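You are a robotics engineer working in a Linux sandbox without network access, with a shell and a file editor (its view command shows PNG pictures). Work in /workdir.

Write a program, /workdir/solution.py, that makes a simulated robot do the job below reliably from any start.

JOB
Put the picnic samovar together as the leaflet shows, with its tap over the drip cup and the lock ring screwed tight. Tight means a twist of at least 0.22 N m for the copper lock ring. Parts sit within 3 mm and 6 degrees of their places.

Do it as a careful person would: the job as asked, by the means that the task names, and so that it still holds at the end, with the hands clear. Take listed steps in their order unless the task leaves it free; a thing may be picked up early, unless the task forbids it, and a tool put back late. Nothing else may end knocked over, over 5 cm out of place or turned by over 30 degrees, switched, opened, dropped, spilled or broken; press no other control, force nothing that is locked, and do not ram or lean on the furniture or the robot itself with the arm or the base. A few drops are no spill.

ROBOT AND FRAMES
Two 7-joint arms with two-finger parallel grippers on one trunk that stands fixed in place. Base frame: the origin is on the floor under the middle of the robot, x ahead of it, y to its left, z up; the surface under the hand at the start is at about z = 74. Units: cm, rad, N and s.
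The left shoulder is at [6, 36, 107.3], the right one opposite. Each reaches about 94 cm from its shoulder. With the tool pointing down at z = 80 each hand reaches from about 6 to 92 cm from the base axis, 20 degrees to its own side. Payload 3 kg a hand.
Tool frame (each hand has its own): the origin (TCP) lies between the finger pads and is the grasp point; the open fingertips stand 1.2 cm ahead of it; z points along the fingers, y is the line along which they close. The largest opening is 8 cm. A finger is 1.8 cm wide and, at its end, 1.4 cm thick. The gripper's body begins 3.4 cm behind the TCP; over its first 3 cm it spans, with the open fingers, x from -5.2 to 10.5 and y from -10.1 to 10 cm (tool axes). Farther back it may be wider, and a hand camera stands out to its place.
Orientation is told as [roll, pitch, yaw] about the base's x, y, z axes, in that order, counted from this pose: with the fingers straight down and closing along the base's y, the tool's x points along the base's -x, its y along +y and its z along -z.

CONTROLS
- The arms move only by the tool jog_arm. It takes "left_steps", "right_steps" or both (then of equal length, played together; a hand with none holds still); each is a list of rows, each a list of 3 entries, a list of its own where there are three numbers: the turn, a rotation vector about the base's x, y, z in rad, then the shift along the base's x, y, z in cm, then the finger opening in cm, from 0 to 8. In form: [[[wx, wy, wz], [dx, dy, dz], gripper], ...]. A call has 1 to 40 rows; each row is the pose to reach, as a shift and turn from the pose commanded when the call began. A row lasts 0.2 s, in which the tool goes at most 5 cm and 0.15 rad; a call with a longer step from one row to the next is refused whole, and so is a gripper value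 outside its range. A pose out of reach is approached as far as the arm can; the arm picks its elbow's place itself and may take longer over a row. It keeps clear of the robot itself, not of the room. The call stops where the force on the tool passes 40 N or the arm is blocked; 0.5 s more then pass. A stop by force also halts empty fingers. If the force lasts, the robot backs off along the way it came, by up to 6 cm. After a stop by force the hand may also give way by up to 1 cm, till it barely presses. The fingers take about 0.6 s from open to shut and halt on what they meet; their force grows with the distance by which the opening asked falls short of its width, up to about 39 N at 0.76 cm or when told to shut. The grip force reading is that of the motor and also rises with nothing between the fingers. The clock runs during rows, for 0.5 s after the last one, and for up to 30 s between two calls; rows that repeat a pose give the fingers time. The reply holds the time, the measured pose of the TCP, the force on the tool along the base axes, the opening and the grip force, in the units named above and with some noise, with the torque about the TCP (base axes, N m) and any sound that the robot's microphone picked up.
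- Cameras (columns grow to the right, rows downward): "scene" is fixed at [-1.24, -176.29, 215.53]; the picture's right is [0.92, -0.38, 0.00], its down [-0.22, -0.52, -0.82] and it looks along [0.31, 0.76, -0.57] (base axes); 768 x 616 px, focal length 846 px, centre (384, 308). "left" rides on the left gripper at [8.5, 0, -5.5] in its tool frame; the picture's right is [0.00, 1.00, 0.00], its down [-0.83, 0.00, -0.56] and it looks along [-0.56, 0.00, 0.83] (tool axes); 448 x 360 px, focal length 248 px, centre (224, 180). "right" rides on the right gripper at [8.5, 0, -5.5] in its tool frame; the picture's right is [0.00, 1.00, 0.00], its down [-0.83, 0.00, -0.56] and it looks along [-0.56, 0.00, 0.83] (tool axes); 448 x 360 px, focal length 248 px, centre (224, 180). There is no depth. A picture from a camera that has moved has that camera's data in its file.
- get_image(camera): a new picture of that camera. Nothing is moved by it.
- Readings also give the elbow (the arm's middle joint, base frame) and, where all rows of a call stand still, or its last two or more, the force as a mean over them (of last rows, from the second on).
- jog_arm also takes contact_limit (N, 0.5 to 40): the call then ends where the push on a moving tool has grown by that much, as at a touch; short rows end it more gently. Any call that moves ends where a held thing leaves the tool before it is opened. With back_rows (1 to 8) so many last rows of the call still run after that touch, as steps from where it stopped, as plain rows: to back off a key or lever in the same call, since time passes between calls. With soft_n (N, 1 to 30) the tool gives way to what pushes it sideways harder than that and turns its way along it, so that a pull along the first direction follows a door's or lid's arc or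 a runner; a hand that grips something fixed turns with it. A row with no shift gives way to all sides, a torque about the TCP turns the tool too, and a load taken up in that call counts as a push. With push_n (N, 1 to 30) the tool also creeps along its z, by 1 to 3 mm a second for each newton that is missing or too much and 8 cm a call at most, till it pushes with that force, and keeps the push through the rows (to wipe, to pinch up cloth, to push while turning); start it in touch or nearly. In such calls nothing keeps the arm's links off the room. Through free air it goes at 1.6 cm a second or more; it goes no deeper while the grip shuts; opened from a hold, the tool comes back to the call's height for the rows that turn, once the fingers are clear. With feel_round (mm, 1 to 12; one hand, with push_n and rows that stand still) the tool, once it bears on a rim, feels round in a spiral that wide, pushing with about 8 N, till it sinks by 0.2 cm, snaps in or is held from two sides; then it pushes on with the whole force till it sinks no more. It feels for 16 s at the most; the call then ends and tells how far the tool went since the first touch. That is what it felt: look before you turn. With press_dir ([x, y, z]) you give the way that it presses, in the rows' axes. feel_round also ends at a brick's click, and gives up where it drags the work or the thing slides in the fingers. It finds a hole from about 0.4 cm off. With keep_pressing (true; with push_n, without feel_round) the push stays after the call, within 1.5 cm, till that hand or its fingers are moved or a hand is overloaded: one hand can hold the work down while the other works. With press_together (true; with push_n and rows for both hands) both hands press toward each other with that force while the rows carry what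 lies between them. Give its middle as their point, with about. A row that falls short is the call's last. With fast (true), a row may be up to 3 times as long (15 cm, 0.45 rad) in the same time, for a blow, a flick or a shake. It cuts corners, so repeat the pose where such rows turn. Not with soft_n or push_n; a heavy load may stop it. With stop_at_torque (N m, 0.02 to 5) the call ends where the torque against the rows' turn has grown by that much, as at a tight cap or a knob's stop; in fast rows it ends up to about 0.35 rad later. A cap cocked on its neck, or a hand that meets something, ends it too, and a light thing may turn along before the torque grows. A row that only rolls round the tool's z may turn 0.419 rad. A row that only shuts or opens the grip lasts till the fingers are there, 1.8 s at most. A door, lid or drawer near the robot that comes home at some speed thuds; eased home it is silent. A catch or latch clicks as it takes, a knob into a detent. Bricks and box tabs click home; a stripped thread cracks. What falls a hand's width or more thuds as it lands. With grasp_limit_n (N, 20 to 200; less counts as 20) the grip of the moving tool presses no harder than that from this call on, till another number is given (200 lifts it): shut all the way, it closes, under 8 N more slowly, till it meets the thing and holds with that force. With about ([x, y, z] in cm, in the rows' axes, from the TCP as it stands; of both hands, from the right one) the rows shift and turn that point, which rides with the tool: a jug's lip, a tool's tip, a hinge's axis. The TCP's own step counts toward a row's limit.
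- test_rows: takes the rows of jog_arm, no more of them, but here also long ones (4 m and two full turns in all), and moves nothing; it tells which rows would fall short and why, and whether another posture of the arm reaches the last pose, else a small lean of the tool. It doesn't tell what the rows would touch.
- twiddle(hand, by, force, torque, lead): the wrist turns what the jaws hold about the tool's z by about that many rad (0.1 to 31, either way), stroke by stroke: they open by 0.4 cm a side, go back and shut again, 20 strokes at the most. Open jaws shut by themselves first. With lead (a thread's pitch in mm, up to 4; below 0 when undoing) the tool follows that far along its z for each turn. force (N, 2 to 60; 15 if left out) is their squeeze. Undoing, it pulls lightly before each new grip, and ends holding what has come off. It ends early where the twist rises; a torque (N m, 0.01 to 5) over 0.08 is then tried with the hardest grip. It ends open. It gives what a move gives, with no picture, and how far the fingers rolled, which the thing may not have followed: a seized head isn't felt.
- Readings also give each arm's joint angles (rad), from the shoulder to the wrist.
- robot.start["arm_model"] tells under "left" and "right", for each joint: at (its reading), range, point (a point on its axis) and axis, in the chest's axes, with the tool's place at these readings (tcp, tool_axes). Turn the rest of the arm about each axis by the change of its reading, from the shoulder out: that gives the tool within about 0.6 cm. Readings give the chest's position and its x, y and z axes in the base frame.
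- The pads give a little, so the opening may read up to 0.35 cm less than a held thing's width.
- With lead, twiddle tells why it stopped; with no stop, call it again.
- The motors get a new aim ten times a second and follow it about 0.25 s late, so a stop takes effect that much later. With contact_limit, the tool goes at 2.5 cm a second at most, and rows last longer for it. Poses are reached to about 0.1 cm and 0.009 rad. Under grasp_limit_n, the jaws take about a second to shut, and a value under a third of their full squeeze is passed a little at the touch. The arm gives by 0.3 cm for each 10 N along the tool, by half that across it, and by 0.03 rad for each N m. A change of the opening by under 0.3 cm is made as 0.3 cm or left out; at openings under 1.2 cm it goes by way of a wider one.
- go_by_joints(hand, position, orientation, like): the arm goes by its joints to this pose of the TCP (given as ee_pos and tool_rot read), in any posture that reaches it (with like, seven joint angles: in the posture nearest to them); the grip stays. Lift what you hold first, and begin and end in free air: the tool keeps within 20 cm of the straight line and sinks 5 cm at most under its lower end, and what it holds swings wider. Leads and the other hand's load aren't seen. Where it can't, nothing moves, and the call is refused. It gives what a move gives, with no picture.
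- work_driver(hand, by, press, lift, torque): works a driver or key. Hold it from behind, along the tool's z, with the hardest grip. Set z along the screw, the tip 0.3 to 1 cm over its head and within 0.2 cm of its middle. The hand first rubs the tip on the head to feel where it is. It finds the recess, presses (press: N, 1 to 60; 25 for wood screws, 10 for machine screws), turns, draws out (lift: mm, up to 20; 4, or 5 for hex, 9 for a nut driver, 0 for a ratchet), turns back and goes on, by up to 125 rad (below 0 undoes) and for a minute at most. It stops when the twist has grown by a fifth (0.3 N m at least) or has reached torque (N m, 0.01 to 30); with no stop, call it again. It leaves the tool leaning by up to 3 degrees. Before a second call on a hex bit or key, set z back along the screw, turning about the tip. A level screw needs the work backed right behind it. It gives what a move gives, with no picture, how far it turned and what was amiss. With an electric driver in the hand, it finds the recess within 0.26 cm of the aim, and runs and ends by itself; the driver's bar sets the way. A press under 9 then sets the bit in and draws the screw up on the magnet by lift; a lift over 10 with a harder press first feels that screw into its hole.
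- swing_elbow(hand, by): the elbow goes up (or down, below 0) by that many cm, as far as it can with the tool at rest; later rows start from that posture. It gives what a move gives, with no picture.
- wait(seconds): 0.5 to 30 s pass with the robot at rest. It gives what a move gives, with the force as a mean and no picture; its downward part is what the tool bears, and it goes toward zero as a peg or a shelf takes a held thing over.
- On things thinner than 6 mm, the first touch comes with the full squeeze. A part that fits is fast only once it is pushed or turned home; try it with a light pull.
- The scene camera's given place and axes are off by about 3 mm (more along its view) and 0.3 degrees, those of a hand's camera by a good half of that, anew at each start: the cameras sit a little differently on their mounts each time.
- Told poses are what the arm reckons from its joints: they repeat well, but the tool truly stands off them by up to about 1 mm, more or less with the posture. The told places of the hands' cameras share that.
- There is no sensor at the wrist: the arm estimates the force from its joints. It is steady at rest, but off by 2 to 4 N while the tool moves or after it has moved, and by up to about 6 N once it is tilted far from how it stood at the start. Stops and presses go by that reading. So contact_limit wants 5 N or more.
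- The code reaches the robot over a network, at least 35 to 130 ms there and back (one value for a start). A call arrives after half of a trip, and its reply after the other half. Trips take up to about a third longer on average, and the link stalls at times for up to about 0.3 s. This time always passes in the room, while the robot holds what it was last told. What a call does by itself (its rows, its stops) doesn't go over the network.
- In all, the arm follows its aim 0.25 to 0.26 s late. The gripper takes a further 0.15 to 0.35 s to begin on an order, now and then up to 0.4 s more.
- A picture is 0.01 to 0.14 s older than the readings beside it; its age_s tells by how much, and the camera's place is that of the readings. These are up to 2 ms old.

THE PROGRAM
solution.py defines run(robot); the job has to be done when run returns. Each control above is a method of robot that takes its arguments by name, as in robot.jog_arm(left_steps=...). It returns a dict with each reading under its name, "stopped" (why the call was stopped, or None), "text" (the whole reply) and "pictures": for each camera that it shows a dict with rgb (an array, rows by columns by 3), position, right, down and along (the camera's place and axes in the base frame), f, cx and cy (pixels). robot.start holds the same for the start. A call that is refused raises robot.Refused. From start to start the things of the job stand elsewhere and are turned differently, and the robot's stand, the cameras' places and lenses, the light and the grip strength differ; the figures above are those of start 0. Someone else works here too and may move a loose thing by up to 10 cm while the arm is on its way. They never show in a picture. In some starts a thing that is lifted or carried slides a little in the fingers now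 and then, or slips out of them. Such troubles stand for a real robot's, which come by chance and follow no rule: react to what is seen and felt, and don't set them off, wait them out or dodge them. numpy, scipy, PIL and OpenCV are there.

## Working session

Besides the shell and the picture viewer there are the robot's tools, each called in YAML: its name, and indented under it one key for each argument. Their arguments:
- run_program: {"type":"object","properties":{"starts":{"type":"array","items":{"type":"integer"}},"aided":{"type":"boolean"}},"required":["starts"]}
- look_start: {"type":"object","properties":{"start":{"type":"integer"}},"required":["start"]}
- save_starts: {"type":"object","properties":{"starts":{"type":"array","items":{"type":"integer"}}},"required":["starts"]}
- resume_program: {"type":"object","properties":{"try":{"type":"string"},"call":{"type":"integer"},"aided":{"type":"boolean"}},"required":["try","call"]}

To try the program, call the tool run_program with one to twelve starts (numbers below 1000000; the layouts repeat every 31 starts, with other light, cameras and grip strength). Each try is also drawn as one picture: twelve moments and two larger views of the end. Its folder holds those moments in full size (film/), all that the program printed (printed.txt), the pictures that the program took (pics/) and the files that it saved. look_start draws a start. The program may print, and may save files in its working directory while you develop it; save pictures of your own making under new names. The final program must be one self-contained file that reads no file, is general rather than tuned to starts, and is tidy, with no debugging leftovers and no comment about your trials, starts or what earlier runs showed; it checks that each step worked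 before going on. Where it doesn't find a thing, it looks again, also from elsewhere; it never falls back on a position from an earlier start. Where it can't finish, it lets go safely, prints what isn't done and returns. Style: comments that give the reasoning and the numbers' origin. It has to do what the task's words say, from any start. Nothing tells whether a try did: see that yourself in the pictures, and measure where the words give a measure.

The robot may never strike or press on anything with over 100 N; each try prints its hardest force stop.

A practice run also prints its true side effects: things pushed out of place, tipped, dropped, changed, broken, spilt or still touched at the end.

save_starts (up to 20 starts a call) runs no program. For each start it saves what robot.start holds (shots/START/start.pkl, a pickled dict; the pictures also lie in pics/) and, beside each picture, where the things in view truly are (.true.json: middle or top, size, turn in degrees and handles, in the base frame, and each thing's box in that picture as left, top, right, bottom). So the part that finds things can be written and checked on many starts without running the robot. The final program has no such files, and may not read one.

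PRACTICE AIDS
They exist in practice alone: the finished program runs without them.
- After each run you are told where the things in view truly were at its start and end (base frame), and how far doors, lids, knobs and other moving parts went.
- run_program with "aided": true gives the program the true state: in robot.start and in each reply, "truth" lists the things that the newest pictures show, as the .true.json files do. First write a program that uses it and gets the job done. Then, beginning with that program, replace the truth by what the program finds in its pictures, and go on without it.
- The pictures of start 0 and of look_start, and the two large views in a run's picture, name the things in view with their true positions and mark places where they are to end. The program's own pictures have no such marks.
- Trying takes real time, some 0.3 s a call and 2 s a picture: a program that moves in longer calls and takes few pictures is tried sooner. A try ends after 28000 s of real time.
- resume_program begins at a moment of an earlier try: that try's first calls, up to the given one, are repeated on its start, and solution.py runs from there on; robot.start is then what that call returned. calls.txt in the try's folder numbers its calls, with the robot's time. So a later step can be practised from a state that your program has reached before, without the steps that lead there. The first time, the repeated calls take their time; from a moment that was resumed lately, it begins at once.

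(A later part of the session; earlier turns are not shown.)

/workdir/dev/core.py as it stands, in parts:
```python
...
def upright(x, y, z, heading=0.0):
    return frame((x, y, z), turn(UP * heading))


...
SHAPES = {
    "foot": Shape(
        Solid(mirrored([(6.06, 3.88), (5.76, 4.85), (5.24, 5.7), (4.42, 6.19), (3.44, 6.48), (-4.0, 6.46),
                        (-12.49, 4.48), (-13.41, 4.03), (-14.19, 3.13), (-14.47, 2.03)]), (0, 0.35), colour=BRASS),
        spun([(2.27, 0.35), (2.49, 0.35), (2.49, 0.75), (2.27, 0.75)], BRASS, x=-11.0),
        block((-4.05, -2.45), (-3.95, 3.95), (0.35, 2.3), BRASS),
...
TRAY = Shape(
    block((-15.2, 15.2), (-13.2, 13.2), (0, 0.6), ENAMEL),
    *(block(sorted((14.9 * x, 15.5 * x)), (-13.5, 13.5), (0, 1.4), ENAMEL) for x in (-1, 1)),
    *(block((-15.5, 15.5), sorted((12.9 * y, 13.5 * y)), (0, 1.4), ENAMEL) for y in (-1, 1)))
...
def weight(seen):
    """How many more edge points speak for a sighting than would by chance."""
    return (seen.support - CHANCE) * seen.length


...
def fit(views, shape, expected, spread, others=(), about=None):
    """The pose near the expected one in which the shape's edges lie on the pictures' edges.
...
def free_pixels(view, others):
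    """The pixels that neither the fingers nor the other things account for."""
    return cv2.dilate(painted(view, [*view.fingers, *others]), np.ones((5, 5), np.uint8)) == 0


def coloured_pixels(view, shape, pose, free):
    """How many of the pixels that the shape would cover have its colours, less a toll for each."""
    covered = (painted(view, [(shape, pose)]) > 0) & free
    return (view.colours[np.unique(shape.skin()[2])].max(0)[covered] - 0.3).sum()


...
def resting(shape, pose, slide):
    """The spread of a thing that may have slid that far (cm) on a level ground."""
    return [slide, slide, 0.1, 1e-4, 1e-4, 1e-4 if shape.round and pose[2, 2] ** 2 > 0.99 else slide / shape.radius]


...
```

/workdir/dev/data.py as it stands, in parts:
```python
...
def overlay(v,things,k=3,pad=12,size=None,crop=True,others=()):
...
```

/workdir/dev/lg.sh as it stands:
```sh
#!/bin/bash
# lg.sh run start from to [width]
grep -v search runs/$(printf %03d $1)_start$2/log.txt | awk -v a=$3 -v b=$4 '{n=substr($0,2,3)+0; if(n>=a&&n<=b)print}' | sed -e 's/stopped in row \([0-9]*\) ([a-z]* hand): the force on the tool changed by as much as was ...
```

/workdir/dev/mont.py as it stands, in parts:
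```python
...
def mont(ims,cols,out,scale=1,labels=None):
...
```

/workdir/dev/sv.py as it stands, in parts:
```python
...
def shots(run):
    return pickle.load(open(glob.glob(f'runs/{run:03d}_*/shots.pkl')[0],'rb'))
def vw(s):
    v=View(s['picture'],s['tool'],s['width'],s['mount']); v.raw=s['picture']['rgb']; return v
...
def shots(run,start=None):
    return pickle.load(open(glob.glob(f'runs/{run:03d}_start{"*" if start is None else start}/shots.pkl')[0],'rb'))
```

run_program:
  starts: [0,2,3,4,6,9,11,14,7,10,13,15]
  aided: true

```text
start 0: the program ran to its end; ended at 616 s after 346 calls; force stops 0; side effects: none; picture: runs/024_start0/film.png
truly, at the start (base frame, cm): samovar foot middle [72.1, 0.0, 77.0], turned -93.0 degrees; ash drawer middle [63.3, -31.0, 75.6], turned -87.0 degrees; samovar tank middle [77.9, 32.2, 82.5], turned -91.0 degrees; iron grate middle [73.6, 19.8, 76.0], turned -91.0 degrees; samovar ring lid middle [82.3, -40.5, 75.9], turned -87.0 degrees; tap key middle [64.6, 20.0, 77.2], turned -91.0 degrees; brass drip cup middle [64.2, 27.0, 75.9], turned -91.0 degrees; samovar crown middle [72.4, -43.0, 76.1], turned -87.0 degrees; blue china cover middle [63.9, -43.0, 76.1], turned -87.0 degrees; blue china pot middle [76.1, -28.6, 77.5], turned -87.0 degrees; copper lock ring middle [64.1, 35.5, 75.2], turned -91.0 degrees; samovar tank tray middle [74.7, 28.3, 74.9], turned -91.0 degrees; china teapot tray middle [73.5, -35.0, 74.7], turned -87.0 degrees
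truly, at the end (base frame, cm): samovar foot middle [70.9, 0.5, 77.0], turned -100.0 degrees; ash drawer middle [74.7, -2.5, 75.4], turned -99.0 degrees; samovar tank middle [72.2, 0.1, 87.1], turned -100.0 degrees; samovar ring lid middle [75.1, -0.4, 91.2], turned -71.0 degrees; tap key middle [66.7, 1.2, 84.4], turned -100.0 degrees; brass drip cup middle [64.4, 1.5, 75.7], turned -86.0 degrees; samovar crown middle [75.1, -0.4, 95.2], turned -6.0 degrees; blue china cover middle [74.9, -0.5, 102.6], turned -66.0 degrees; blue china pot middle [75.0, -0.2, 98.8], turned -99.0 degrees; copper lock ring middle [75.0, -0.4, 93.1], turned -122.0 degrees; china teapot tray middle [73.5, -35.0, 74.7], turned -87.0 degrees; samovar tank tray middle [74.7, 28.3, 74.9], turned -91.0 degrees
calls 346 time 616.2 pictures 79

start 2: the program ran to its end; ended at 887 s after 513 calls; force stops 0; side effects: none; picture: runs/024_start2/film.png
truly, at the start (base frame, cm): samovar foot middle [72.3, 0.2, 77.0], turned -91.0 degrees; ash drawer middle [65.6, -29.9, 75.6], turned -86.0 degrees; samovar tank middle [77.8, 32.0, 82.5], turned -82.0 degrees; iron grate middle [75.5, 19.0, 76.0], turned -82.0 degrees; samovar ring lid middle [84.8, -39.0, 75.9], turned -86.0 degrees; tap key middle [66.6, 17.7, 77.2], turned -82.0 degrees; brass drip cup middle [65.1, 24.6, 75.9], turned -82.0 degrees; samovar crown middle [75.0, -41.8, 76.1], turned -86.0 degrees; blue china cover middle [66.5, -41.9, 76.1], turned -86.0 degrees; blue china pot middle [78.4, -27.3, 77.5], turned -86.0 degrees; copper lock ring middle [63.6, 33.0, 75.2], turned -82.0 degrees; samovar tank tray middle [75.3, 27.6, 74.9], turned -82.0 degrees; china teapot tray middle [75.9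, -33.7, 74.7], turned -86.0 degrees
truly, at the end (base frame, cm): samovar foot middle [70.8, 0.0, 77.0], turned -101.0 degrees; ash drawer middle [74.5, -2.9, 75.4], turned -101.0 degrees; samovar tank middle [72.2, -0.2, 87.1], turned -100.0 degrees; samovar ring lid middle [85.0, -39.0, 75.9], turned -87.0 degrees; tap key middle [66.7, 0.8, 84.4], turned -99.0 degrees; brass drip cup middle [64.2, 1.3, 75.7], turned -168.0 degrees; samovar crown middle [75.0, -41.8, 76.1], turned -86.0 degrees; blue china cover middle [66.5, -41.9, 76.1], turned -86.0 degrees; blue china pot middle [78.4, -27.3, 77.5], turned -86.0 degrees; copper lock ring middle [63.6, 32.9, 75.2], turned -82.0 degrees; china teapot tray middle [75.9, -33.7, 74.7], turned -86.0 degrees; samovar tank tray middle [75.3, 27.5, 74.9], turned -82.0 degrees
the tank slipped out of the fingers; trying again
the right arm was held up: out of reach; trying again
the right arm was held up: out of reach; trying again
the right arm was held up: out of reach; trying again
the right arm was held up: out of reach; trying again
the right arm was held up: out of reach; trying again
the right arm was held up: out of reach; giving up
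Not done: the right arm was held up: out of reach
calls 513 time 887.3 pictures 108

start 3: the program ran to its end; ended at 666 s after 379 calls; force stops 0; side effects: none; picture: runs/024_start3/film.png
truly, at the start (base frame, cm): samovar foot middle [79.9, 2.2, 77.0], turned -108.0 degrees; ash drawer middle [64.5, -28.9, 75.6], turned -91.0 degrees; samovar tank middle [76.3, 31.7, 82.5], turned -88.0 degrees; iron grate middle [72.8, 19.0, 76.0], turned -88.0 degrees; samovar ring lid middle [82.9, -39.7, 75.9], turned -91.0 degrees; tap key middle [63.8, 18.7, 77.2], turned -88.0 degrees; brass drip cup middle [63.0, 25.6, 75.9], turned -88.0 degrees; samovar crown middle [72.9, -41.6, 76.1], turned -91.0 degrees; blue china cover middle [64.4, -41.0, 76.1], turned -91.0 degrees; blue china pot middle [77.5, -27.4, 77.5], turned -91.0 degrees; copper lock ring middle [62.3, 34.1, 75.2], turned -88.0 degrees; china teapot tray middle [74.5, -33.6, 74.7], turned -91.0 degrees; samovar tank tray middle [73.4, 27.6, 74.9], turned -88.0 degrees
truly, at the end (base frame, cm): samovar foot middle [72.2, 1.7, 77.0], turned -102.0 degrees; ash drawer middle [75.8, -1.4, 75.4], turned -103.0 degrees; samovar tank middle [73.6, 1.3, 87.1], turned -101.0 degrees; samovar ring lid middle [76.4, 0.8, 91.2], turned -41.0 degrees; tap key middle [68.1, 2.3, 84.4], turned -102.0 degrees; brass drip cup middle [65.7, 3.1, 75.7], turned -85.0 degrees; samovar crown middle [76.5, 0.8, 95.2], turned 3.0 degrees; blue china cover middle [76.5, 0.8, 102.6], turned -61.0 degrees; blue china pot middle [76.4, 1.0, 98.8], turned -101.0 degrees; copper lock ring middle [76.4, 0.8, 93.1], turned -119.0 degrees; samovar tank tray middle [73.4, 27.6, 74.9], turned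 -88.0 degrees; china teapot tray middle [74.5, -33.6, 74.7], turned -91.0 degrees
the cover is not where it was; trying again
calls 379 time 666.1 pictures 86

start 4: the program ran to its end; ended at 722 s after 402 calls; force stops 0; side effects: none; picture: runs/024_start4/film.png
truly, at the start (base frame, cm): samovar foot middle [69.7, -4.3, 77.0], turned -91.0 degrees; ash drawer middle [64.5, -28.5, 75.6], turned -92.0 degrees; samovar tank middle [76.7, 32.5, 82.5], turned -92.0 degrees; iron grate middle [72.1, 20.2, 76.0], turned -92.0 degrees; samovar ring lid middle [82.7, -39.6, 75.9], turned -92.0 degrees; tap key middle [63.1, 20.5, 77.2], turned -92.0 degrees; brass drip cup middle [62.9, 27.5, 75.9], turned -92.0 degrees; samovar crown middle [72.6, -41.3, 76.1], turned -92.0 degrees; blue china cover middle [64.1, -40.6, 76.1], turned -92.0 degrees; blue china pot middle [77.5, -27.2, 77.5], turned -92.0 degrees; copper lock ring middle [63.0, 36.0, 75.2], turned -92.0 degrees; samovar tank tray middle [73.5, 28.6, 74.9], turned -92.0 degrees; china teapot tray middle [74.3, -33.4, 74.7], turned -92.0 degrees
truly, at the end (base frame, cm): samovar foot middle [69.9, -0.7, 77.0], turned -98.0 degrees; ash drawer middle [73.7, -3.5, 75.4], turned -98.0 degrees; samovar tank middle [71.3, -0.9, 87.1], turned -99.0 degrees; samovar ring lid middle [74.2, -1.3, 91.2], turned -62.0 degrees; tap key middle [65.8, 0.0, 84.4], turned -99.0 degrees; brass drip cup middle [63.4, 0.2, 75.7], turned -172.0 degrees; samovar crown middle [74.2, -1.2, 95.2], turned -12.0 degrees; blue china cover middle [74.2, -1.1, 102.6], turned -82.0 degrees; blue china pot middle [74.2, -1.0, 98.8], turned -98.0 degrees; copper lock ring middle [74.2, -1.4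, 93.1], turned -123.0 degrees; china teapot tray middle [74.3, -33.4, 74.7], turned -92.0 degrees
the cup is not where it was; trying again
the cover slipped out of the fingers; trying again
calls 402 time 721.5 pictures 96

start 6: the program ran to its end; ended at 1846 s after 1533 calls; force stops 0; side effects: none; picture: runs/024_start6/film.png
truly, at the start (base frame, cm): samovar foot middle [77.3, -12.2, 77.0], turned -74.0 degrees; ash drawer middle [69.5, -34.6, 75.6], turned -95.0 degrees; samovar tank middle [81.5, 28.2, 82.5], turned -88.0 degrees; iron grate middle [77.9, 15.5, 76.0], turned -88.0 degrees; samovar ring lid middle [87.1, -46.6, 75.9], turned -95.0 degrees; tap key middle [68.9, 15.1, 77.2], turned -88.0 degrees; brass drip cup middle [68.2, 22.1, 75.9], turned -88.0 degrees; samovar crown middle [76.9, -47.8, 76.1], turned -95.0 degrees; blue china cover middle [68.5, -46.6, 76.1], turned -95.0 degrees; blue china pot middle [82.6, -34.0, 77.5], turned -95.0 degrees; copper lock ring middle [67.5, 30.6, 75.2], turned -88.0 degrees; samovar tank tray middle [78.6, 24.0, 74.9], turned -88.0 degrees; china teapot tray middle [79.1, -39.9, 74.7], turned -95.0 degrees
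truly, at the end (base frame, cm): samovar foot middle [68.4, -7.2, 77.0], turned -76.0 degrees; ash drawer middle [72.9, -8.2, 75.4], turned -76.0 degrees; samovar tank middle [69.8, -6.9, 87.1], turned -76.0 degrees; samovar ring lid middle [72.6, -6.3, 91.2], turned -51.0 degrees; tap key middle [64.3, -8.3, 84.4], turned 102.0 degrees; brass drip cup middle [62.0, -8.8, 75.7], turned -101.0 degrees; samovar crown middle [72.6, -6.2, 95.2], turned -6.0 degrees; blue china cover middle [72.7, -6.3, 102.6], turned -50.0 degrees; blue china pot middle [72.6, -6.0, 98.8], turned -75.0 degrees; copper lock ring middle [72.6, -6.2, 93.1], turned -56.0 degrees
forced drop cup
the cup slipped out of the fingers; trying again
the foot is not where it was; trying again
forced drop grate
the grate slipped out of the fingers; trying again
the grate slipped out of the fingers; trying again
forced drop key
the key slipped out of the fingers; trying again
forced drop ring
the ring slipped out of the fingers; trying again
forced drop pot
the pot slipped out of the fingers; trying again
calls 1533 time 1845.8 pictures 238

start 9: the program ran to its end; ended at 1321 s after 794 calls; force stops 0; side effects: none; picture: runs/024_start9/film.png
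truly, at the start (base frame, cm): samovar foot middle [74.4, 1.3, 77.0], turned -106.0 degrees; ash drawer middle [63.9, -30.5, 75.6], turned -95.0 degrees; samovar tank middle [76.9, 32.2, 82.5], turned -84.0 degrees; iron grate middle [74.1, 19.3, 76.0], turned -84.0 degrees; samovar ring lid middle [81.3, -42.8, 75.9], turned -95.0 degrees; tap key middle [65.1, 18.4, 77.2], turned -84.0 degrees; brass drip cup middle [63.9, 25.3, 75.9], turned -84.0 degrees; samovar crown middle [71.2, -43.8, 76.1], turned -95.0 degrees; blue china cover middle [62.8, -42.5, 76.1], turned -95.0 degrees; blue china pot middle [77.0, -30.1, 77.5], turned -95.0 degrees; copper lock ring middle [62.8, 33.8, 75.2], turned -84.0 degrees; samovar tank tray middle [74.2, 27.9, 74.9], turned -84.0 degrees
truly, at the end (base frame, cm): samovar foot middle [71.6, 1.3, 77.0], turned -106.0 degrees; ash drawer middle [75.1, -1.9, 75.4], turned -105.0 degrees; samovar tank middle [72.9, 0.9, 87.1], turned -107.0 degrees; samovar ring lid middle [75.7, 0.1, 91.2], turned -70.0 degrees; tap key middle [67.6, 2.5, 84.4], turned -106.0 degrees; brass drip cup middle [65.2, 3.1, 75.7], turned 153.0 degrees; samovar crown middle [75.8, 0.2, 95.2], turned -13.0 degrees; blue china cover middle [75.8, 0.2, 102.6], turned -67.0 degrees; blue china pot middle [75.8, 0.4, 98.8], turned -106.0 degrees; copper lock ring middle [75.7, 0.1, 93.1], turned -124.0 degrees; samovar tank tray middle [74.2, 27.9, 74.9], turned -84.0 degrees; china teapot tray middle [73.4, -36.0, 74.7], turned -95.0 degrees
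forced drop cup
the cup slipped out of the fingers; trying again
forced drop grate
the grate slipped out of the fingers; trying again
forced drop key
the key slipped out of the fingers; trying again
forced drop ring
the ring slipped out of the fingers; trying again
the crown is not where it was; trying again
forced drop pot
the pot slipped out of the fingers; trying again
calls 794 time 1321.1 pictures 170

start 11: the program ran to its end; ended at 1430 s after 940 calls; force stops 0; side effects: none; picture: runs/024_start11/film.png
truly, at the start (base frame, cm): samovar foot middle [69.6, -5.1, 77.0], turned -115.0 degrees; ash drawer middle [63.1, -27.9, 75.6], turned -86.0 degrees; samovar tank middle [77.7, 29.1, 82.5], turned -91.0 degrees; iron grate middle [73.3, 16.7, 76.0], turned -91.0 degrees; samovar ring lid middle [82.2, -37.2, 75.9], turned -86.0 degrees; tap key middle [64.3, 16.9, 77.2], turned -91.0 degrees; brass drip cup middle [64.0, 24.0, 75.9], turned -91.0 degrees; samovar crown middle [72.4, -39.9, 76.1], turned -86.0 degrees; blue china cover middle [63.9, -39.9, 76.1], turned -86.0 degrees; blue china pot middle [76.0, -25.4, 77.5], turned -86.0 degrees; copper lock ring middle [63.9, 32.5, 75.2], turned -91.0 degrees; china teapot tray middle [73.4, -31.8, 74.7], turned -86.0 degrees; samovar tank tray middle [74.5, 25.2, 74.9], turned -91.0 degrees
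truly, at the end (base frame, cm): samovar foot middle [69.6, 1.2, 77.0], turned -101.0 degrees; ash drawer middle [73.3, -1.6, 75.4], turned -101.0 degrees; samovar tank middle [71.0, 0.8, 87.1], turned -99.0 degrees; samovar ring lid middle [73.9, 0.4, 91.2], turned -50.0 degrees; tap key middle [65.5, 1.8, 84.4], turned 83.0 degrees; brass drip cup middle [63.0, 2.4, 75.7], turned 170.0 degrees; samovar crown middle [73.9, 0.3, 95.2], turned 9.0 degrees; blue china cover middle [73.9, 0.3, 102.6], turned -51.0 degrees; blue china pot middle [73.9, 0.6, 98.8], turned -99.0 degrees; copper lock ring middle [73.8, 0.4, 93.1], turned -139.0 degrees; china teapot tray middle [73.4, -31.8, 74.7], turned -86.0 degrees; samovar tank tray middle [74.5, 25.2, 74.9], turned -91.0 degrees
forced drop cup
the cup slipped out of the fingers; trying again
the drawer is not where it was; trying again
the drawer slipped out of the fingers; trying again
forced drop grate
the grate slipped out of the fingers; trying again
forced drop key
the key slipped out of the fingers; trying again
forced drop ring
the ring slipped out of the fingers; trying again
forced drop pot
the pot slipped out of the fingers; trying again
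calls 940 time 1429.8 pictures 177

start 14: the program ran to its end; ended at 1076 s after 844 calls; force stops 0; side effects: none; picture: runs/024_start14/film.png
truly, at the start (base frame, cm): samovar foot middle [75.1, -9.5, 77.0], turned -102.0 degrees; ash drawer middle [65.1, -40.5, 75.6], turned -97.0 degrees; samovar tank middle [77.6, 22.8, 82.5], turned -90.0 degrees; iron grate middle [73.4, 10.3, 76.0], turned -90.0 degrees; samovar ring lid middle [82.2, -53.2, 75.9], turned -97.0 degrees; tap key middle [64.4, 10.4, 77.2], turned -90.0 degrees; brass drip cup middle [64.0, 17.4, 75.9], turned -90.0 degrees; samovar crown middle [72.0, -54.0, 76.1], turned -97.0 degrees; blue china cover middle [63.6, -52.5, 76.1], turned -97.0 degrees; blue china pot middle [78.2, -40.4, 77.5], turned -97.0 degrees; copper lock ring middle [63.7, 25.9, 75.2], turned -90.0 degrees; samovar tank tray middle [74.5, 18.8, 74.9], turned -90.0 degrees
truly, at the end (base frame, cm): samovar foot middle [69.1, -3.6, 77.0], turned -102.0 degrees; ash drawer middle [72.7, -6.6, 75.4], turned -104.0 degrees; samovar tank middle [70.5, -4.0, 87.1], turned -103.0 degrees; samovar ring lid middle [82.2, -53.2, 75.9], turned -97.0 degrees; tap key middle [61.4, 1.9, 75.0], turned -94.0 degrees; brass drip cup middle [62.6, -2.2, 75.7], turned -152.0 degrees; samovar crown middle [72.0, -54.0, 76.1], turned -97.0 degrees; blue china cover middle [63.6, -52.5, 76.1], turned -97.0 degrees; blue china pot middle [78.2, -40.4, 77.5], turned -97.0 degrees; copper lock ring middle [63.7, 25.9, 75.2], turned -90.0 degrees; china teapot tray middle [74.5, -46.2, 74.7], turned -97.0 degrees
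forced drop cup
the cup slipped out of the fingers; trying again
the grate is not where it was; trying again
neither hand can take the grate where it lies; trying again
forced drop grate
the grate slipped out of the fingers; trying again
the left arm was held up: out of reach; trying again
the left arm was held up: out of reach; trying again
forced drop key
the key slipped out of the fingers; trying again
neither hand can take the key where it lies; trying again
neither hand can take the key where it lies; trying again
neither hand can take the key where it lies; trying again
neither hand can take the key where it lies; trying again
neither hand can take the key where it lies; giving up
Not done: neither hand can take the key where it lies
calls 844 time 1076.3 pictures 138

start 7: the program ran to its end; ended at 1357 s after 808 calls; force stops 0; side effects: none; picture: runs/024_start7/film.png
truly, at the start (base frame, cm): samovar foot middle [80.9, 8.4, 77.0], turned -86.0 degrees; ash drawer middle [67.5, -26.4, 75.6], turned -89.0 degrees; samovar tank middle [81.7, 36.0, 82.5], turned -95.0 degrees; iron grate middle [76.5, 24.0, 76.0], turned -95.0 degrees; samovar ring lid middle [86.1, -36.7, 75.9], turned -89.0 degrees; tap key middle [67.6, 24.8, 77.2], turned -95.0 degrees; brass drip cup middle [67.7, 31.8, 75.9], turned -95.0 degrees; samovar crown middle [76.1, -38.8, 76.1], turned -89.0 degrees; blue china cover middle [67.6, -38.4, 76.1], turned -89.0 degrees; blue china pot middle [80.4, -24.5, 77.5], turned -89.0 degrees; copper lock ring middle [68.2, 40.3, 75.2], turned -95.0 degrees; china teapot tray middle [77.5, -30.8, 74.7], turned -89.0 degrees; samovar tank tray middle [78.3, 32.3, 74.9], turned -95.0 degrees
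truly, at the end (base frame, cm): samovar foot middle [70.3, 4.4, 77.0], turned -93.0 degrees; ash drawer middle [74.4, 2.0, 75.4], turned -93.0 degrees; samovar tank middle [71.7, 4.4, 87.1], turned -93.0 degrees; samovar ring lid middle [74.6, 4.2, 91.2], turned 102.0 degrees; tap key middle [66.1, 4.6, 84.4], turned -93.0 degrees; brass drip cup middle [63.7, 4.7, 75.7], turned 172.0 degrees; samovar crown middle [74.7, 4.2, 95.2], turned -17.0 degrees; blue china cover middle [74.7, 4.1, 102.6], turned -70.0 degrees; blue china pot middle [74.6, 4.3, 98.8], turned -93.0 degrees; copper lock ring middle [74.6, 4.2, 93.1], turned -64.0 degrees; china teapot tray middle [77.5, -30.8, 74.7], turned -89.0 degrees
forced drop drawer
the drawer slipped out of the fingers; trying again
the grate slipped out of the fingers; trying again
forced drop tank
the tank slipped out of the fingers; trying again
forced drop lid
the lid slipped out of the fingers; trying again
the ring slipped out of the fingers; trying again
forced drop crown
the crown slipped out of the fingers; trying again
forced drop cover
the cover slipped out of the fingers; trying again
calls 808 time 1356.6 pictures 177

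start 10: the program ran to its end; ended at 454 s after 230 calls; force stops 0; side effects: none; picture: runs/024_start10/film.png
truly, at the start (base frame, cm): samovar foot middle [76.3, 1.7, 77.0], turned -60.0 degrees; ash drawer middle [69.1, -24.3, 75.6], turned -83.0 degrees; samovar tank middle [83.0, 36.0, 82.5], turned -97.0 degrees; iron grate middle [77.3, 24.1, 76.0], turned -97.0 degrees; samovar ring lid middle [88.7, -32.6, 75.9], turned -83.0 degrees; tap key middle [68.4, 25.3, 77.2], turned -97.0 degrees; brass drip cup middle [68.8, 32.3, 75.9], turned -97.0 degrees; samovar crown middle [79.0, -35.8, 76.1], turned -83.0 degrees; blue china cover middle [70.5, -36.3, 76.1], turned -83.0 degrees; blue china pot middle [81.8, -21.1, 77.5], turned -83.0 degrees; copper lock ring middle [69.6, 40.8, 75.2], turned -97.0 degrees; china teapot tray middle [79.6, -27.7, 74.7], turned -83.0 degrees; samovar tank tray middle [79.4, 32.4, 74.9], turned -97.0 degrees
truly, at the end (base frame, cm): samovar foot middle [71.1, 2.1, 77.0], turned -88.0 degrees; ash drawer middle [71.0, -22.8, 75.6], turned 41.0 degrees; samovar tank middle [83.0, 36.0, 82.5], turned -97.0 degrees; iron grate middle [77.3, 24.1, 76.0], turned -97.0 degrees; samovar ring lid middle [88.7, -32.6, 75.9], turned -83.0 degrees; tap key middle [68.4, 25.3, 77.2], turned -97.0 degrees; brass drip cup middle [64.4, 1.7, 75.7], turned -170.0 degrees; samovar crown middle [79.0, -35.8, 76.1], turned -83.0 degrees; blue china cover middle [70.5, -36.3, 76.1], turned -83.0 degrees; blue china pot middle [81.8, -21.1, 77.5], turned -83.0 degrees; copper lock ring middle [69.6, 40.8, 75.2], turned -97.0 degrees
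forced drop drawer
the drawer slipped out of the fingers; trying again
neither hand can take the drawer where it lies; trying again
neither hand can take the drawer where it lies; trying again
neither hand can take the drawer where it lies; trying again
neither hand can take the drawer where it lies; trying again
neither hand can take the drawer where it lies; giving up
Not done: neither hand can take the drawer where it lies
calls 230 time 453.7 pictures 53

start 13: the program ran to its end; ended at 923 s after 466 calls; force stops 0; side effects: none; picture: runs/024_start13/film.png
truly, at the start (base frame, cm): samovar foot middle [74.7, -11.7, 77.0], turned -104.0 degrees; ash drawer middle [65.1, -37.2, 75.6], turned -90.0 degrees; samovar tank middle [77.1, 25.0, 82.5], turned -79.0 degrees; iron grate middle [75.6, 11.9, 76.0], turned -79.0 degrees; samovar ring lid middle [83.5, -47.8, 75.9], turned -90.0 degrees; tap key middle [66.8, 10.1, 77.2], turned -79.0 degrees; brass drip cup middle [64.9, 16.9, 75.9], turned -79.0 degrees; samovar crown middle [73.5, -49.7, 76.1], turned -90.0 degrees; blue china cover middle [65.0, -49.2, 76.1], turned -90.0 degrees; blue china pot middle [78.1, -35.5, 77.5], turned -90.0 degrees; copper lock ring middle [62.9, 25.1, 75.2], turned -79.0 degrees; samovar tank tray middle [74.9, 20.4, 74.9], turned -79.0 degrees; china teapot tray middle [75.1, -41.7, 74.7], turned -90.0 degrees
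truly, at the end (base frame, cm): samovar foot middle [67.8, -6.0, 77.0], turned -103.0 degrees; ash drawer middle [71.4, -9.0, 75.4], turned -103.0 degrees; samovar tank middle [69.2, -6.2, 87.1], turned -104.0 degrees; samovar ring lid middle [86.2, -34.3, 77.9], turned -82.0 degrees; tap key middle [63.8, -4.8, 84.4], turned -103.0 degrees; brass drip cup middle [61.3, -4.5, 75.7], turned -106.0 degrees; samovar crown middle [73.5, -49.7, 76.1], turned -90.0 degrees; blue china cover middle [65.0, -49.2, 76.1], turned -90.0 degrees; blue china pot middle [78.0, -35.5, 77.5], turned -90.0 degrees; copper lock ring middle [62.9, 25.1, 75.2], turned -79.0 degrees; china teapot tray middle [75.1, -41.7, 74.7], turned -90.0 degrees
the foot slipped out of the fingers; trying again
forced drop drawer
the drawer slipped out of the fingers; trying again
forced drop tank
the tank slipped out of the fingers; trying again
forced drop lid
the lid slipped out of the fingers; trying again
neither hand can take the lid where it lies; trying again
neither hand can take the lid where it lies; trying again
neither hand can take the lid where it lies; trying again
neither hand can take the lid where it lies; trying again
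neither hand can take the lid where it lies; giving up
Not done: neither hand can take the lid where it lies
calls 466 time 923.2 pictures 101

start 15: the program ran to its end; ended at 665 s after 343 calls; force stops 0; side effects: none; picture: runs/024_start15/film.png
truly, at the start (base frame, cm): samovar foot middle [78.7, -11.0, 77.0], turned -75.0 degrees; ash drawer middle [68.8, -33.3, 75.6], turned -93.0 degrees; samovar tank middle [82.2, 25.1, 82.5], turned -87.0 degrees; iron grate middle [78.9, 12.4, 76.0], turned -87.0 degrees; samovar ring lid middle [86.8, -44.6, 75.9], turned -93.0 degrees; tap key middle [69.9, 11.8, 77.2], turned -87.0 degrees; brass drip cup middle [69.0, 18.8, 75.9], turned -87.0 degrees; samovar crown middle [76.7, -46.2, 76.1], turned -93.0 degrees; blue china cover middle [68.2, -45.3, 76.1], turned -93.0 degrees; blue china pot middle [81.8, -32.2, 77.5], turned -93.0 degrees; copper lock ring middle [68.2, 27.2, 75.2], turned -87.0 degrees; samovar tank tray middle [79.4, 20.9, 74.9], turned -87.0 degrees; china teapot tray middle [78.6, -38.3, 74.7], turned -93.0 degrees
truly, at the end (base frame, cm): samovar foot middle [70.9, -3.7, 77.0], turned -90.0 degrees; ash drawer middle [75.1, -6.1, 75.4], turned -90.0 degrees; samovar tank middle [82.2, 25.1, 82.5], turned -87.0 degrees; iron grate middle [75.1, -3.6, 80.0], turned -131.0 degrees; samovar ring lid middle [86.8, -44.6, 75.9], turned -93.0 degrees; tap key middle [69.9, 11.8, 77.2], turned -87.0 degrees; brass drip cup middle [64.2, -3.8, 75.7], turned -87.0 degrees; samovar crown middle [76.7, -46.2, 76.1], turned -93.0 degrees; blue china cover middle [68.2, -45.3, 76.1], turned -93.0 degrees; blue china pot middle [81.8, -32.2, 77.5], turned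 -93.0 degrees; copper lock ring middle [68.2, 27.2, 75.2], turned -87.0 degrees; china teapot tray middle [78.6, -38.3, 74.7], turned -93.0 degrees
forced drop drawer
the drawer slipped out of the fingers; trying again
the tank can't be got at; trying again
the tank can't be got at; trying again
the tank can't be got at; trying again
the tank can't be got at; trying again
the tank can't be got at; trying again
the tank can't be got at; giving up
Not done: the tank can't be got at
calls 343 time 665.2 pictures 94
```

```bash
cd /workdir; grep -n "MISHAP\|PLAN" runs/024_start2/log.txt | tail -32 | head -14 | cut -c1-200; n=$(grep -m1 "out of reach" runs/024_start2/log.txt | cut -c2-4); dev/lg.sh 24 2 $((n-8)) $((n+1)) 200
```

```text
73:[ 11    12] PLAN foot cost 0.8 right grasp [ 1.03 -0.1  -0.  ] w6.36 put [ 0.91 -0.1   0.  ] goal [74.97  0.01 74.  ] h-8.1 t0.0
102:[ 31    73] PLAN cup cost 1.9 left grasp [0.79 0.15 0.  ] w5.6 put [-0.66  0.15  0.  ] goal [64.13  1.48 74.4 ] h-82.7 t0.0
145:[ 53   105] PLAN drawer cost 9.7 right grasp [ 1.64 -0.2  -0.  ] w1.2 put [ 1.44 -0.2   0.  ] goal [74.61 -4.   74.4 ] h-7.3 t0.0
187:[ 76   144] PLAN grate cost 3.5 left grasp [ 0.79 -0.1   0.  ] w1.12 put [-0.4 -0.1  0. ] goal [74.92  0.09 78.6 ] h-67.7 t0.0
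229:[ 99   178] PLAN tank cost 0.7 left grasp [-0.12  0.   -0.  ] w3.8 put [-0.39  0.    0.  ] goal [75.1  -0.01 79.2 ] h-7.2 t0.0
246:[109   194] MISHAP in put the tank slipped out of the fingers
362:[186   302] PLAN tank cost 3.6 right grasp [ 1.44 -0.58  0.  ] w3.8 put [0.39 0.52 0.  ] goal [ 66.06 -34.1   74.6 ] h-67.9 t0.0
420:[216   374] PLAN tank cost 0.7 right grasp [-0.14  0.    0.  ] w3.8 put [0.66 0.   0.  ] goal [75.01 -0.03 79.2 ] h-7.3 t0.0
459:[237   419] PLAN key cost 4.7 left grasp [ 0.04 -0.44  0.2 ] w2.46 put [-0.27 -0.44  0.2 ] goal [66.34  0.79 81.8 ] h-10.7 t0.0
506:[265   461] PLAN lid cost 4.0 right grasp [-0.  -0.1  0. ] w4.93 put [ 0.34 -0.1   0.  ] goal [75.04 -0.73 89.9 ] h19.7 t0.0
527:[279   486] MISHAP in put the right arm was held up: out of reach
595:[312   536] PLAN lid cost 4.0 right grasp [-0.25 -0.1   0.  ] w4.93 put [ 0.35 -0.1   0.  ] goal [74.73 -0.79 89.9 ] h-10.1 t0.0
613:[323   560] MISHAP in put the right arm was held up: out of reach
683:[356   611] PLAN lid cost 4.0 right grasp [-0.23 -0.1   0.  ] w4.93 put [ 0.35 -0.1   0.  ] goal [74.73 -0.77 89.9 ] h-55.1 t0.0
[271 472] look 60 right
[271 472] fit lid [60] s0.35 sup 0.81 sh 1.00 n339 [ 84.77 -38.98 74.66] h0.0 t0.0 d[0.1 0.09 0.06] ERR [-0.03 0.02 0.06] h-0.0 tt0
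[271 472] GRASP lid 
[272 474] jog_ r 10 {cl8} [84.73, -38.96, 79.22] [-0.003, -0.103, 0.0] F [1.2, -0.4, 0.3] w 7.47 0.1 
[273 474] look 61 right
[273 474] fit lid [61] s0.1 sup 0.84 sh 1.00 n315 [ 84.76 -39. 74.57] h0.0 t0.0 d[-0.01 -0.02 -0.03] ERR [-0.04 0. -0.03] h-0.0 tt0
[274 476] jog_ r 5 {cl8} [84.81, -38.98, 77.5] [-0.003, -0.103, 0.0] F [-0.1, -1.1, 0.5] w 7.47 0.2 
[275 476] look 62 right
[275 476] fit lid [62] s0.1 sup 0.88 sh 0.94 n278 [ 84.8 -39. 74.58] h0.0 t0.0 d[ 0.03 -0. -0.02] ERR [-0. -0. -0.02] h-0.0 tt0
[275 476] watch lid:0.88/0.9 crown:0.72/0.3
[276 478] jog_ r 3 [84.82, -39.03, 77.55] [-0.002, -0.097, -0.002] F [-0.3, -0.6, 0.6] w 4.93 35.0 
[277 479] jog_ r 3 [84.8, -38.99, 79.05] [-0.002, -0.097, 0.0] F [0.5, -1.1, 0.0] w 4.93 35.5 
[277 479] PUT right 
[278 481] jog_ r 2 [84.8, -38.95, 81.8] [0.0, -0.097, 0.0] F [0.1, -0.2, -1.2] w 4.93 35.1 
[279 486] jog_ r 20 [73.88, -2.86, 99.39] [-0.002, -0.101, 0.324] F [-0.5, 0.3, -0.8] w 4.93 35.0 
[279 486] MISHAP in put the right arm was held up: out of reach
[279 486] FREE_HANDS
[280 487] jog_ l 2 [46.01, 39.99, 105.07] [0.007, 0.004, 0.002] F [1.2, -0.5, 0.0] w 8.0 0.0 
[280 487] PUT_BACK right
```

```bash
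cd /workdir; n=$(grep -m1 "PLAN tank" runs/024_start15/log.txt | cut -c2-4); dev/lg.sh 24 15 $((n-1)) $((n+14)) 200; echo; n=$(grep -m1 "out of reach" runs/024_start14/log.txt | cut -c2-4); dev/lg.sh 24 14 $((n-8)) $((n+1)) 200
```

```text
[135 254] jog_ l 5 [75.15, -3.7, 86.66] [0.0, -0.105, -0.513] F [-1.7, 1.4, -0.9] w 2.33 0.0 
[135 254] INSPECT grate left
[136 254] look 33 left
[136 254] fit foot [33] s0.1 sup 0.80 sh 0.68 n614 [75.15 -3.72 73.96] h0.4 t0.0 d[ 0. -0.02 -0.04] ERR [ 0.07 -0.02 -0.04] h0.4 tt0
[136 254] fit grate [33] s0.15 sup 0.49 sh 0.66 n95 [75.08 -3.69 78.66] h-44.5 t0.3 d[-0.07 0.03 0.06] ERR [-0.02 -0.09 0.06] h-0.0 tt0
[136 254] CHECK_SEAT grate off [-0.07 0.03 0. ] askew -0.0
[136 254] STAND_UP tank
[136 254] PLAN tank cost 1.3 left grasp [-0.21 -0.1 -0. ] w3.8 put [-0.26 -0.1 0. ] goal [75.15 -3.72 79.2 ] h0.4 t0.0
[137 256] jog_ l 1 [75.11, -3.68, 87.22] [0.0, -0.105, -0.513] F [-0.1, -0.2, -0.7] w 2.33 0.1 
[138 258] jog_ l 8 [85.28, 25.12, 96.6] [-0.004, -0.103, -0.206] F [-2.1, -0.5, -1.4] w 6.51 0.1 
[139 259] jog_ l 2 [85.28, 25.12, 96.61] [0.0, -0.103, -0.206] F [-2.4, -0.3, -0.7] w 6.51 0.1 
[140 259] look 34 left
[140 259] fit tank [34] s0.35 sup 0.62 sh 0.86 n822 [85.1 25.23 74.64] h3.3 t0.0 d[-0.14 0.1 0.04] ERR [ 0.04 -0.02 0.04] h0.3 tt0
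[140 259] PLAN tank cost 5.7 left grasp [ 1.37 -0.1 -0. ] w3.8 put [-1.83 -0.1 0. ] goal [75.15 -3.72 79.2 ] h0.4 t0.0
[141 263] jog_ l 14 [84.59, 25.3, 96.66] [0.001, -0.099, 1.367] F [-0.7, 0.2, -1.7] w 6.51 0.1 
[142 265] jog_ l 2 [84.7, 25.31, 96.54] [0.002, -0.099, 1.363] F [-1.1, 0.3, -0.1] w 6.51 0.1 
[143 265] look 35 left
[143 265] fit tank [35] s0.35 sup 0.56 sh 0.96 n820 [85.12 25.24 74.62] h-177.0 t0.0 d[0.01 0. 0.02] ERR [ 0.05 -0.01 0.02] h-180.0 tt0
[143 265] PLAN tank cost 1.3 left grasp [-0.21 -0.1 -0. ] w3.8 put [-0.26 -0.1 0. ] goal [75.15 -3.72 79.2 ] h0.4 t0.0
[144 269] jog_ l 14 [85.11, 25.17, 96.6] [0.005, -0.102, -0.215] F [-3.7, 0.6, -0.9] w 6.51 0.0 
[145 270] jog_ l 2 [85.13, 25.33, 96.59] [-0.005, -0.095, -0.211] F [-3.0, 0.6, -0.4] w 6.51 0.1 
[146 270] look 36 left
[146 270] fit tank [36] s0.35 sup 0.61 sh 0.87 n829 [85.1 25.22 74.63] h3.3 t0.0 d[-0.01 -0.02 0.03] ERR [ 0.04 -0.03 0.03] h0.3 tt0
[146 270] PLAN tank cost 5.8 left grasp [ 1.37 -0.1 -0. ] w3.8 put [-1.83 -0.1 0. ] goal [75.15 -3.72 79.2 ] h0.4 t0.0
[147 274] jog_ l 14 [84.62, 25.3, 96.61] [0.002, -0.102, 1.372] F [-1.8, 1.4, -0.9] w 6.51 0.1 
[148 275] jog_ l 2 [84.65, 25.28, 96.66] [0.002, -0.101, 1.368] F [-2.0, 1.1, -0.8] w 6.51 0.2 
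[149 275] look 37 left
[149 275] fit tank [37] s0.35 sup 0.55 sh 0.96 n821 [85.11 25.22 74.64] h-177.0 t0.0 d[0. 0.01 0.04] ERR [ 0.04 -0.03 0.04] h-180.0 tt0
[149 275] PLAN tank cost 1.3 left grasp [-0.21 -0.1 -0. ] w3.8 put [-0.26 -0.1 0. ] goal [75.15 -3.72 79.2 ] h0.4 t0.0
[150 280] jog_ l 14 [85.11, 25.19, 96.61] [-0.002, -0.099, -0.214] F [-0.8, -0.3, -2.3] w 6.51 0.1 

[ 0 0] DROPS {'cup': 12.2, 'grate': 6.4, 'key': 11.3, 'ring': 7.7, 'pot': 8.7}
[ 0 0] SURVEY foot
[ 1 1] jog_ r 3 [60.03, -32.0, 106.26] [0.0, 0.003, 0.002] F [-0.1, 0.3, 0.4] w 7.99 0.0 
```

```bash
cd /workdir; cat dev/sv.py; ls runs/024_start2 | head; sed -n '277,281p' runs/024_start2/calls.txt | cut -c1-400; grep -n "out of reach" runs/024_start14/log.txt | head -3;  grep -B9 -m1 "out of reach" runs/024_start14/log.txt | cut -c1-220
```

```text
from data import *
import glob
def shots(run):
    return pickle.load(open(glob.glob(f'runs/{run:03d}_*/shots.pkl')[0],'rb'))
def vw(s):
    v=View(s['picture'],s['tool'],s['width'],s['mount']); v.raw=s['picture']['rgb']; return v
def show(run,idx,out='dev/a.png',size=(620,480),names=None,truth=False,crop=False):
    S=shots(run); ims=[]
    for i in idx:
        s=S[i]; v=vw(s); P=dict(s['poses'])
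        if s['held']: P[s['held']]=s['tool']@s['grip']
        for n,p,_ in s['fits']:
            if n in SHAPES: P[n]=p
        if truth: P.update({n:t[0] for n,t in s['truth'].items()})
        th=[(SHAPES[n],p) for n,p in P.items() if names is None or n in names]
        im=overlay(v,th,size=size,crop=crop,others=[(SHAPES[n],p) for n,p in P.items() if names is not None and n not in names]) if th else cv2.resize(v.raw,None,fx=size[0]/448,fy=size[0]/448)[::-1,::-1].copy()
        cv2.putText(im,f'{i} c{s["call"]}',(4,16),0,0.5,(255,255,0),1); ims.append(im)
    return ims

def shots(run,start=None):
    return pickle.load(open(glob.glob(f'runs/{run:03d}_start{"*" if start is None else start}/shots.pkl')[0],'rb'))
calls.txt
film
film.png
log.txt
pics
printed.txt
shots.pkl
solution.py
277 479.3 s jog_arm
278 480.7 s jog_arm
279 485.6 s jog_arm
280 486.6 s jog_arm
281 487.6 s jog_arm
```

```bash
cd /workdir; cat > dev/t.py <<'E'
from sv import *
import core
S=shots(24,15); ims=[]
for i in (34,35):
    s=S[i]; v=vw(s); t=s['truth']['tank'][0]; others=[(TRAY,p) for p in s['trays']]+[(SHAPES[n],p) for n,p in s['poses'].items() if n!='tank']
    free=free_pixels(v,others); worth=15*(np.linalg.norm(t[:3,3]-v.eye)/v.f)**2
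    for a in (0,np.pi):
        p=t@upright(0,0,0,a); f=fit([v],SHAPES['tank'],p,resting(SHAPES['tank'],p,0.4),others)
        print(i,a,f.support,f.length,weight(f),worth*coloured_pixels(v,SHAPES['tank'],f.pose,free))
        ims.append(overlay(v,[(SHAPES['tank'],f.pose)],k=1.5,crop=False))
mont(ims,2,'dev/a.png')
E
python dev/t.py
```

```text
34 0 0.6168534456988419 822 301.5535323644481 1595.9501434160532
34 3.141592653589793 0.627929653380601 812 306.87887854504805 1606.2301423170227
35 0 0.641209814786864 860 336.44044071670305 1769.343479057896
35 3.141592653589793 0.5592606685786424 820 253.59374823448678 1670.1368184110966
```

View /workdir/dev/a.png

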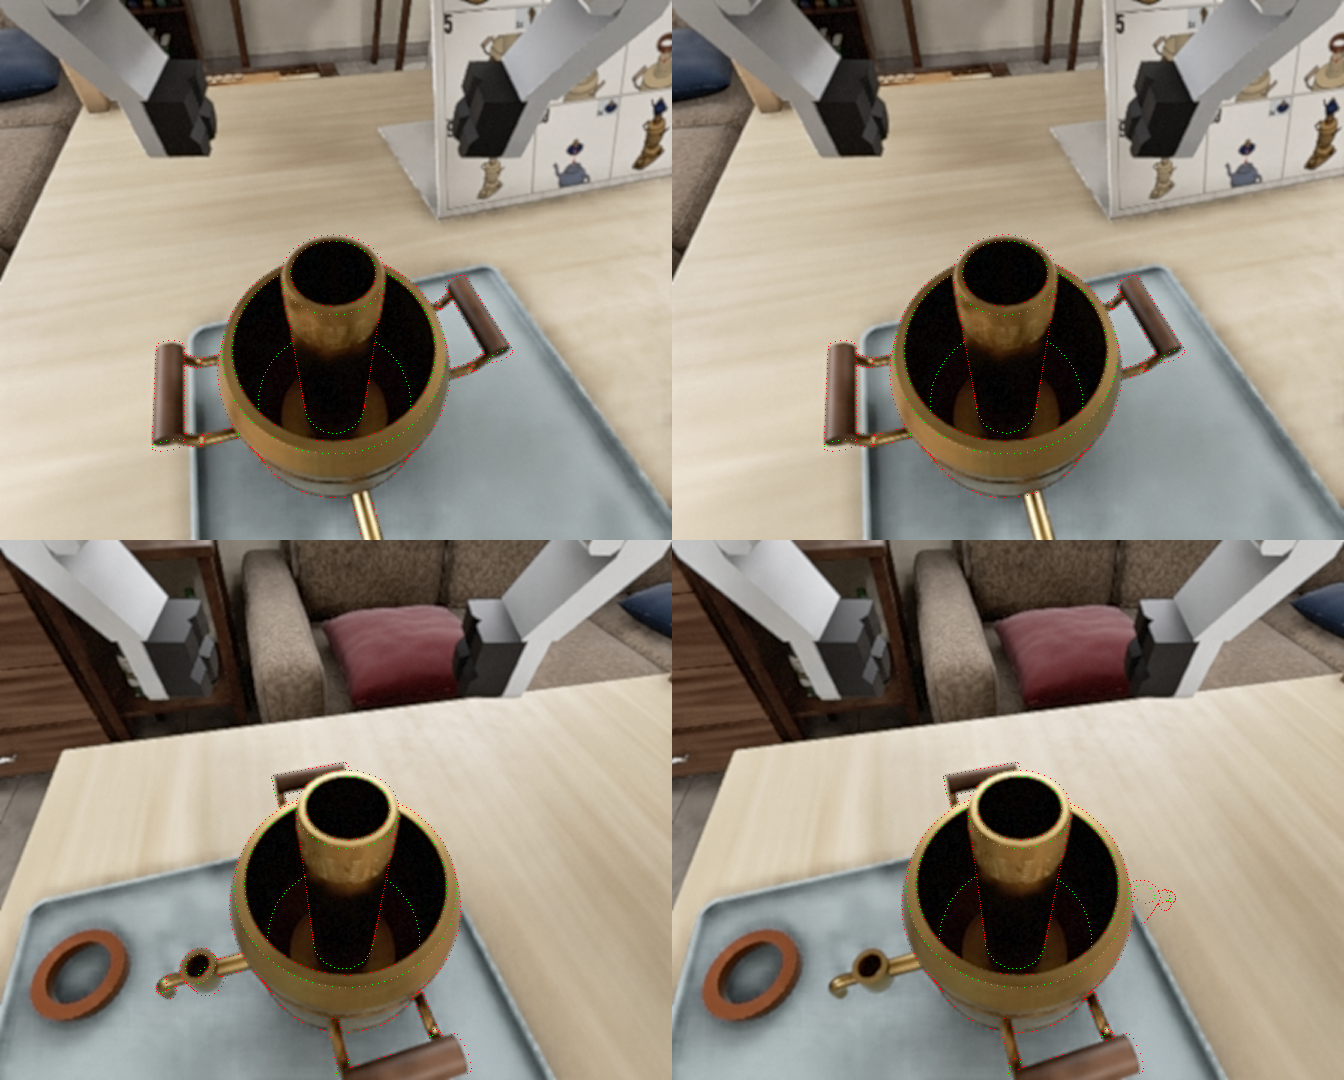

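```bash
cd /workdir; grep -n "FREE_HANDS\|MISHAP\|PLAN\|STUDIED\|FORCED" runs/024_start14/log.txt | cut -c1-170 | sed -n 1,48p
```

```text
63:[ 11    13] PLAN foot cost 0.3 right grasp [ 0.84 -0.   -0.  ] w6.36 put [0.84 0.   0.  ] goal [73.18 -4.43 74.  ] h-12.0 t0.0
92:[ 31    74] PLAN cup cost 1.5 left grasp [-0.52 -0.1   0.  ] w5.6 put [-0.73 -0.1  -0.  ] goal [62.63 -2.21 74.4 ] h-11.8 t0.0
114:[ 44    96] FORCED DROP cup 15 z 79.3
115:[ 44    96] MISHAP in put the cup slipped out of the fingers
116:[ 44    96] FREE_HANDS
194:[ 82   165] STUDIED cup [66.25 11.72 75.26] h-48.5 t22.0 34s TRUE (array([66.6, 12. , 73.9]), 23, 82)
222:[ 91   183] STUDIED key [64.46 10.28 74.56] h178.8 t7.6 32s TRUE (array([64.1, 10.2, 74.5]), 9, 91)
237:[103   183] PLAN cup cost 1.3 left grasp [ 0.25  0.24 -0.1 ] w5.62 put [ 0.27 -0.13  0.  ] goal [68.88 15.87 74.6 ] h-48.1 t0.0
291:[133   233] STUDIED cup [69.03 15.9  74.6 ] h-76.1 t0.0 21s TRUE (array([69. , 16. , 74.6]), 0, 133)
292:[133   233] PLAN cup cost 0.8 left grasp [0.5 0.  0. ] w5.6 put [-0.74  0.    0.  ] goal [62.42 -2.25 74.4 ] h-147.3 t0.0
332:[152   263] PLAN drawer cost 9.7 right grasp [ 1.45 -0.2  -0.  ] w1.2 put [ 1.35 -0.2   0.  ] goal [72.36 -8.53 74.4 ] h-12.5 t0.0
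374:[175   301] PLAN grate cost 3.6 left grasp [ 0.79 -0.1   0.  ] w1.12 put [-0.47 -0.1   0.  ] goal [73.13 -4.43 78.6 ] h-71.8 t0.0
382:[181   314] FREE_HANDS
449:[207   353] STUDIED grate [77.5  15.42 74.6 ] h-14.3 t0.0 29s TRUE (array([77.5, 15.5, 74.6]), 0, 207)
451:[207   353] PLAN grate none
452:[207   353] PLAN tank cost 0.4 left grasp [-0.27  0.   -0.  ] w3.8 put [-0.27  0.   -0.  ] goal [81.8  24.73 74.6 ] h-0.6 t0.0
455:[207   353] PLAN tank cost 0.4 left grasp [-0.27  0.   -0.  ] w3.8 put [-0.27  0.   -0.  ] goal [81.8  24.73 74.6 ] h-0.6 t0.0
482:[225   389] PLAN grate none
483:[225   389] PLAN tank cost 0.4 left grasp [-0.27  0.    0.  ] w3.8 put [-0.27  0.    0.  ] goal [81.8  24.73 74.6 ] h-0.7 t0.0
484:[225   389] MISHAP in aside neither hand can take the grate where it lies
485:[225   389] FREE_HANDS
542:[249   433] STUDIED grate [77.48 15.43 74.6 ] h-116.5 t0.0 31s TRUE (array([77.5, 15.5, 74.6]), 0, 249)
544:[249   433] PLAN grate cost 16.4 left grasp [ 0.58 -0.6  -0.  ] w1.12 put [-0.48 -0.6   0.  ] goal [73.13 -4.59 78.6 ] h-177.3 t0.0
562:[260   452] FORCED DROP grate 7 z 84.1
563:[260   452] MISHAP in put the grate slipped out of the fingers
564:[260   452] FREE_HANDS
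625:[284   489] STUDIED grate [77.63 15.39 74.6 ] h-47.3 t0.0 24s TRUE (array([77.6, 15.5, 74.6]), 0, 284)
627:[284   489] PLAN grate cost 13.5 left grasp [ 1.53 -0.3   0.  ] w1.12 put [-0.48 -0.3   0.  ] goal [73.15 -4.58 78.6 ] h-162.3 t0.0
631:[287   498] FREE_HANDS
693:[312   534] STUDIED grate [77.65 15.39 74.6 ] h-121.7 t0.0 26s TRUE (array([77.6, 15.5, 74.6]), 0, 312)
695:[312   534] PLAN grate cost 13.5 left grasp [ 1.54 -0.3   0.  ] w1.12 put [-0.48 -0.3   0.  ] goal [73.15 -4.57 78.6 ] h122.6 t0.0
699:[315   543] FREE_HANDS
761:[340   582] STUDIED grate [77.67 15.4  74.6 ] h-74.3 t0.0 26s TRUE (array([77.6, 15.5, 74.6]), 0, 340)
763:[340   582] PLAN grate cost 16.6 left grasp [ 0.27 -0.6  -0.  ] w1.12 put [-0.48 -0.6   0.  ] goal [73.17 -4.57 78.6 ] h-117.3 t0.0
803:[361   615] PLAN tank cost 1.1 left grasp [-0.27 -0.1  -0.  ] w3.8 put [-0.47 -0.1   0.  ] goal [73.16 -4.52 79.2 ] h-11.7 t0.0
809:[365   620] PLAN tank cost 2.9 left grasp [ 1.37 -0.   -0.  ] w3.8 put [-2.04  0.    0.  ] goal [73.16 -4.52 79.2 ] h-11.7 t0.0
814:[368   625] PLAN tank cost 1.1 left grasp [-0.2 -0.1 -0. ] w3.8 put [-0.47 -0.1   0.  ] goal [73.16 -4.52 79.2 ] h-11.7 t0.0
819:[371   630] PLAN tank cost 2.9 left grasp [ 1.37 -0.   -0.  ] w3.8 put [-2.04  0.    0.  ] goal [73.16 -4.52 79.2 ] h-11.7 t0.0
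824:[374   636] PLAN tank cost 1.1 left grasp [-0.2 -0.1 -0. ] w3.8 put [-0.47 -0.1   0.  ] goal [73.16 -4.52 79.2 ] h-11.7 t0.0
863:[395   667] PLAN key cost 4.7 left grasp [ 0.02 -0.56 -0.13] w2.46 put [-0.13 -0.44 -0.2 ] goal [64.94 -2.81 81.8 ] h167.4 t0.0
881:[406   683] FORCED DROP key 13 z 85.0
882:[406   683] MISHAP in put the key slipped out of the fingers
883:[406   683] FREE_HANDS
973:[454   768] STUDIED key [50.34 34.86 75.72] h-172.3 t65.4 32s TRUE (array([61.4,  1.9, 73.3]), 106, 454)
974:[454   768] PLAN key none
975:[454   768] MISHAP in aside neither hand can take the key where it lies
976:[454   768] FREE_HANDS
1052:[489   842] STUDIED key [63.94  1.57 75.32] h-169.1 t102.3 37s TRUE (array([61.4,  1.9, 73.3]), 106, 489)
```

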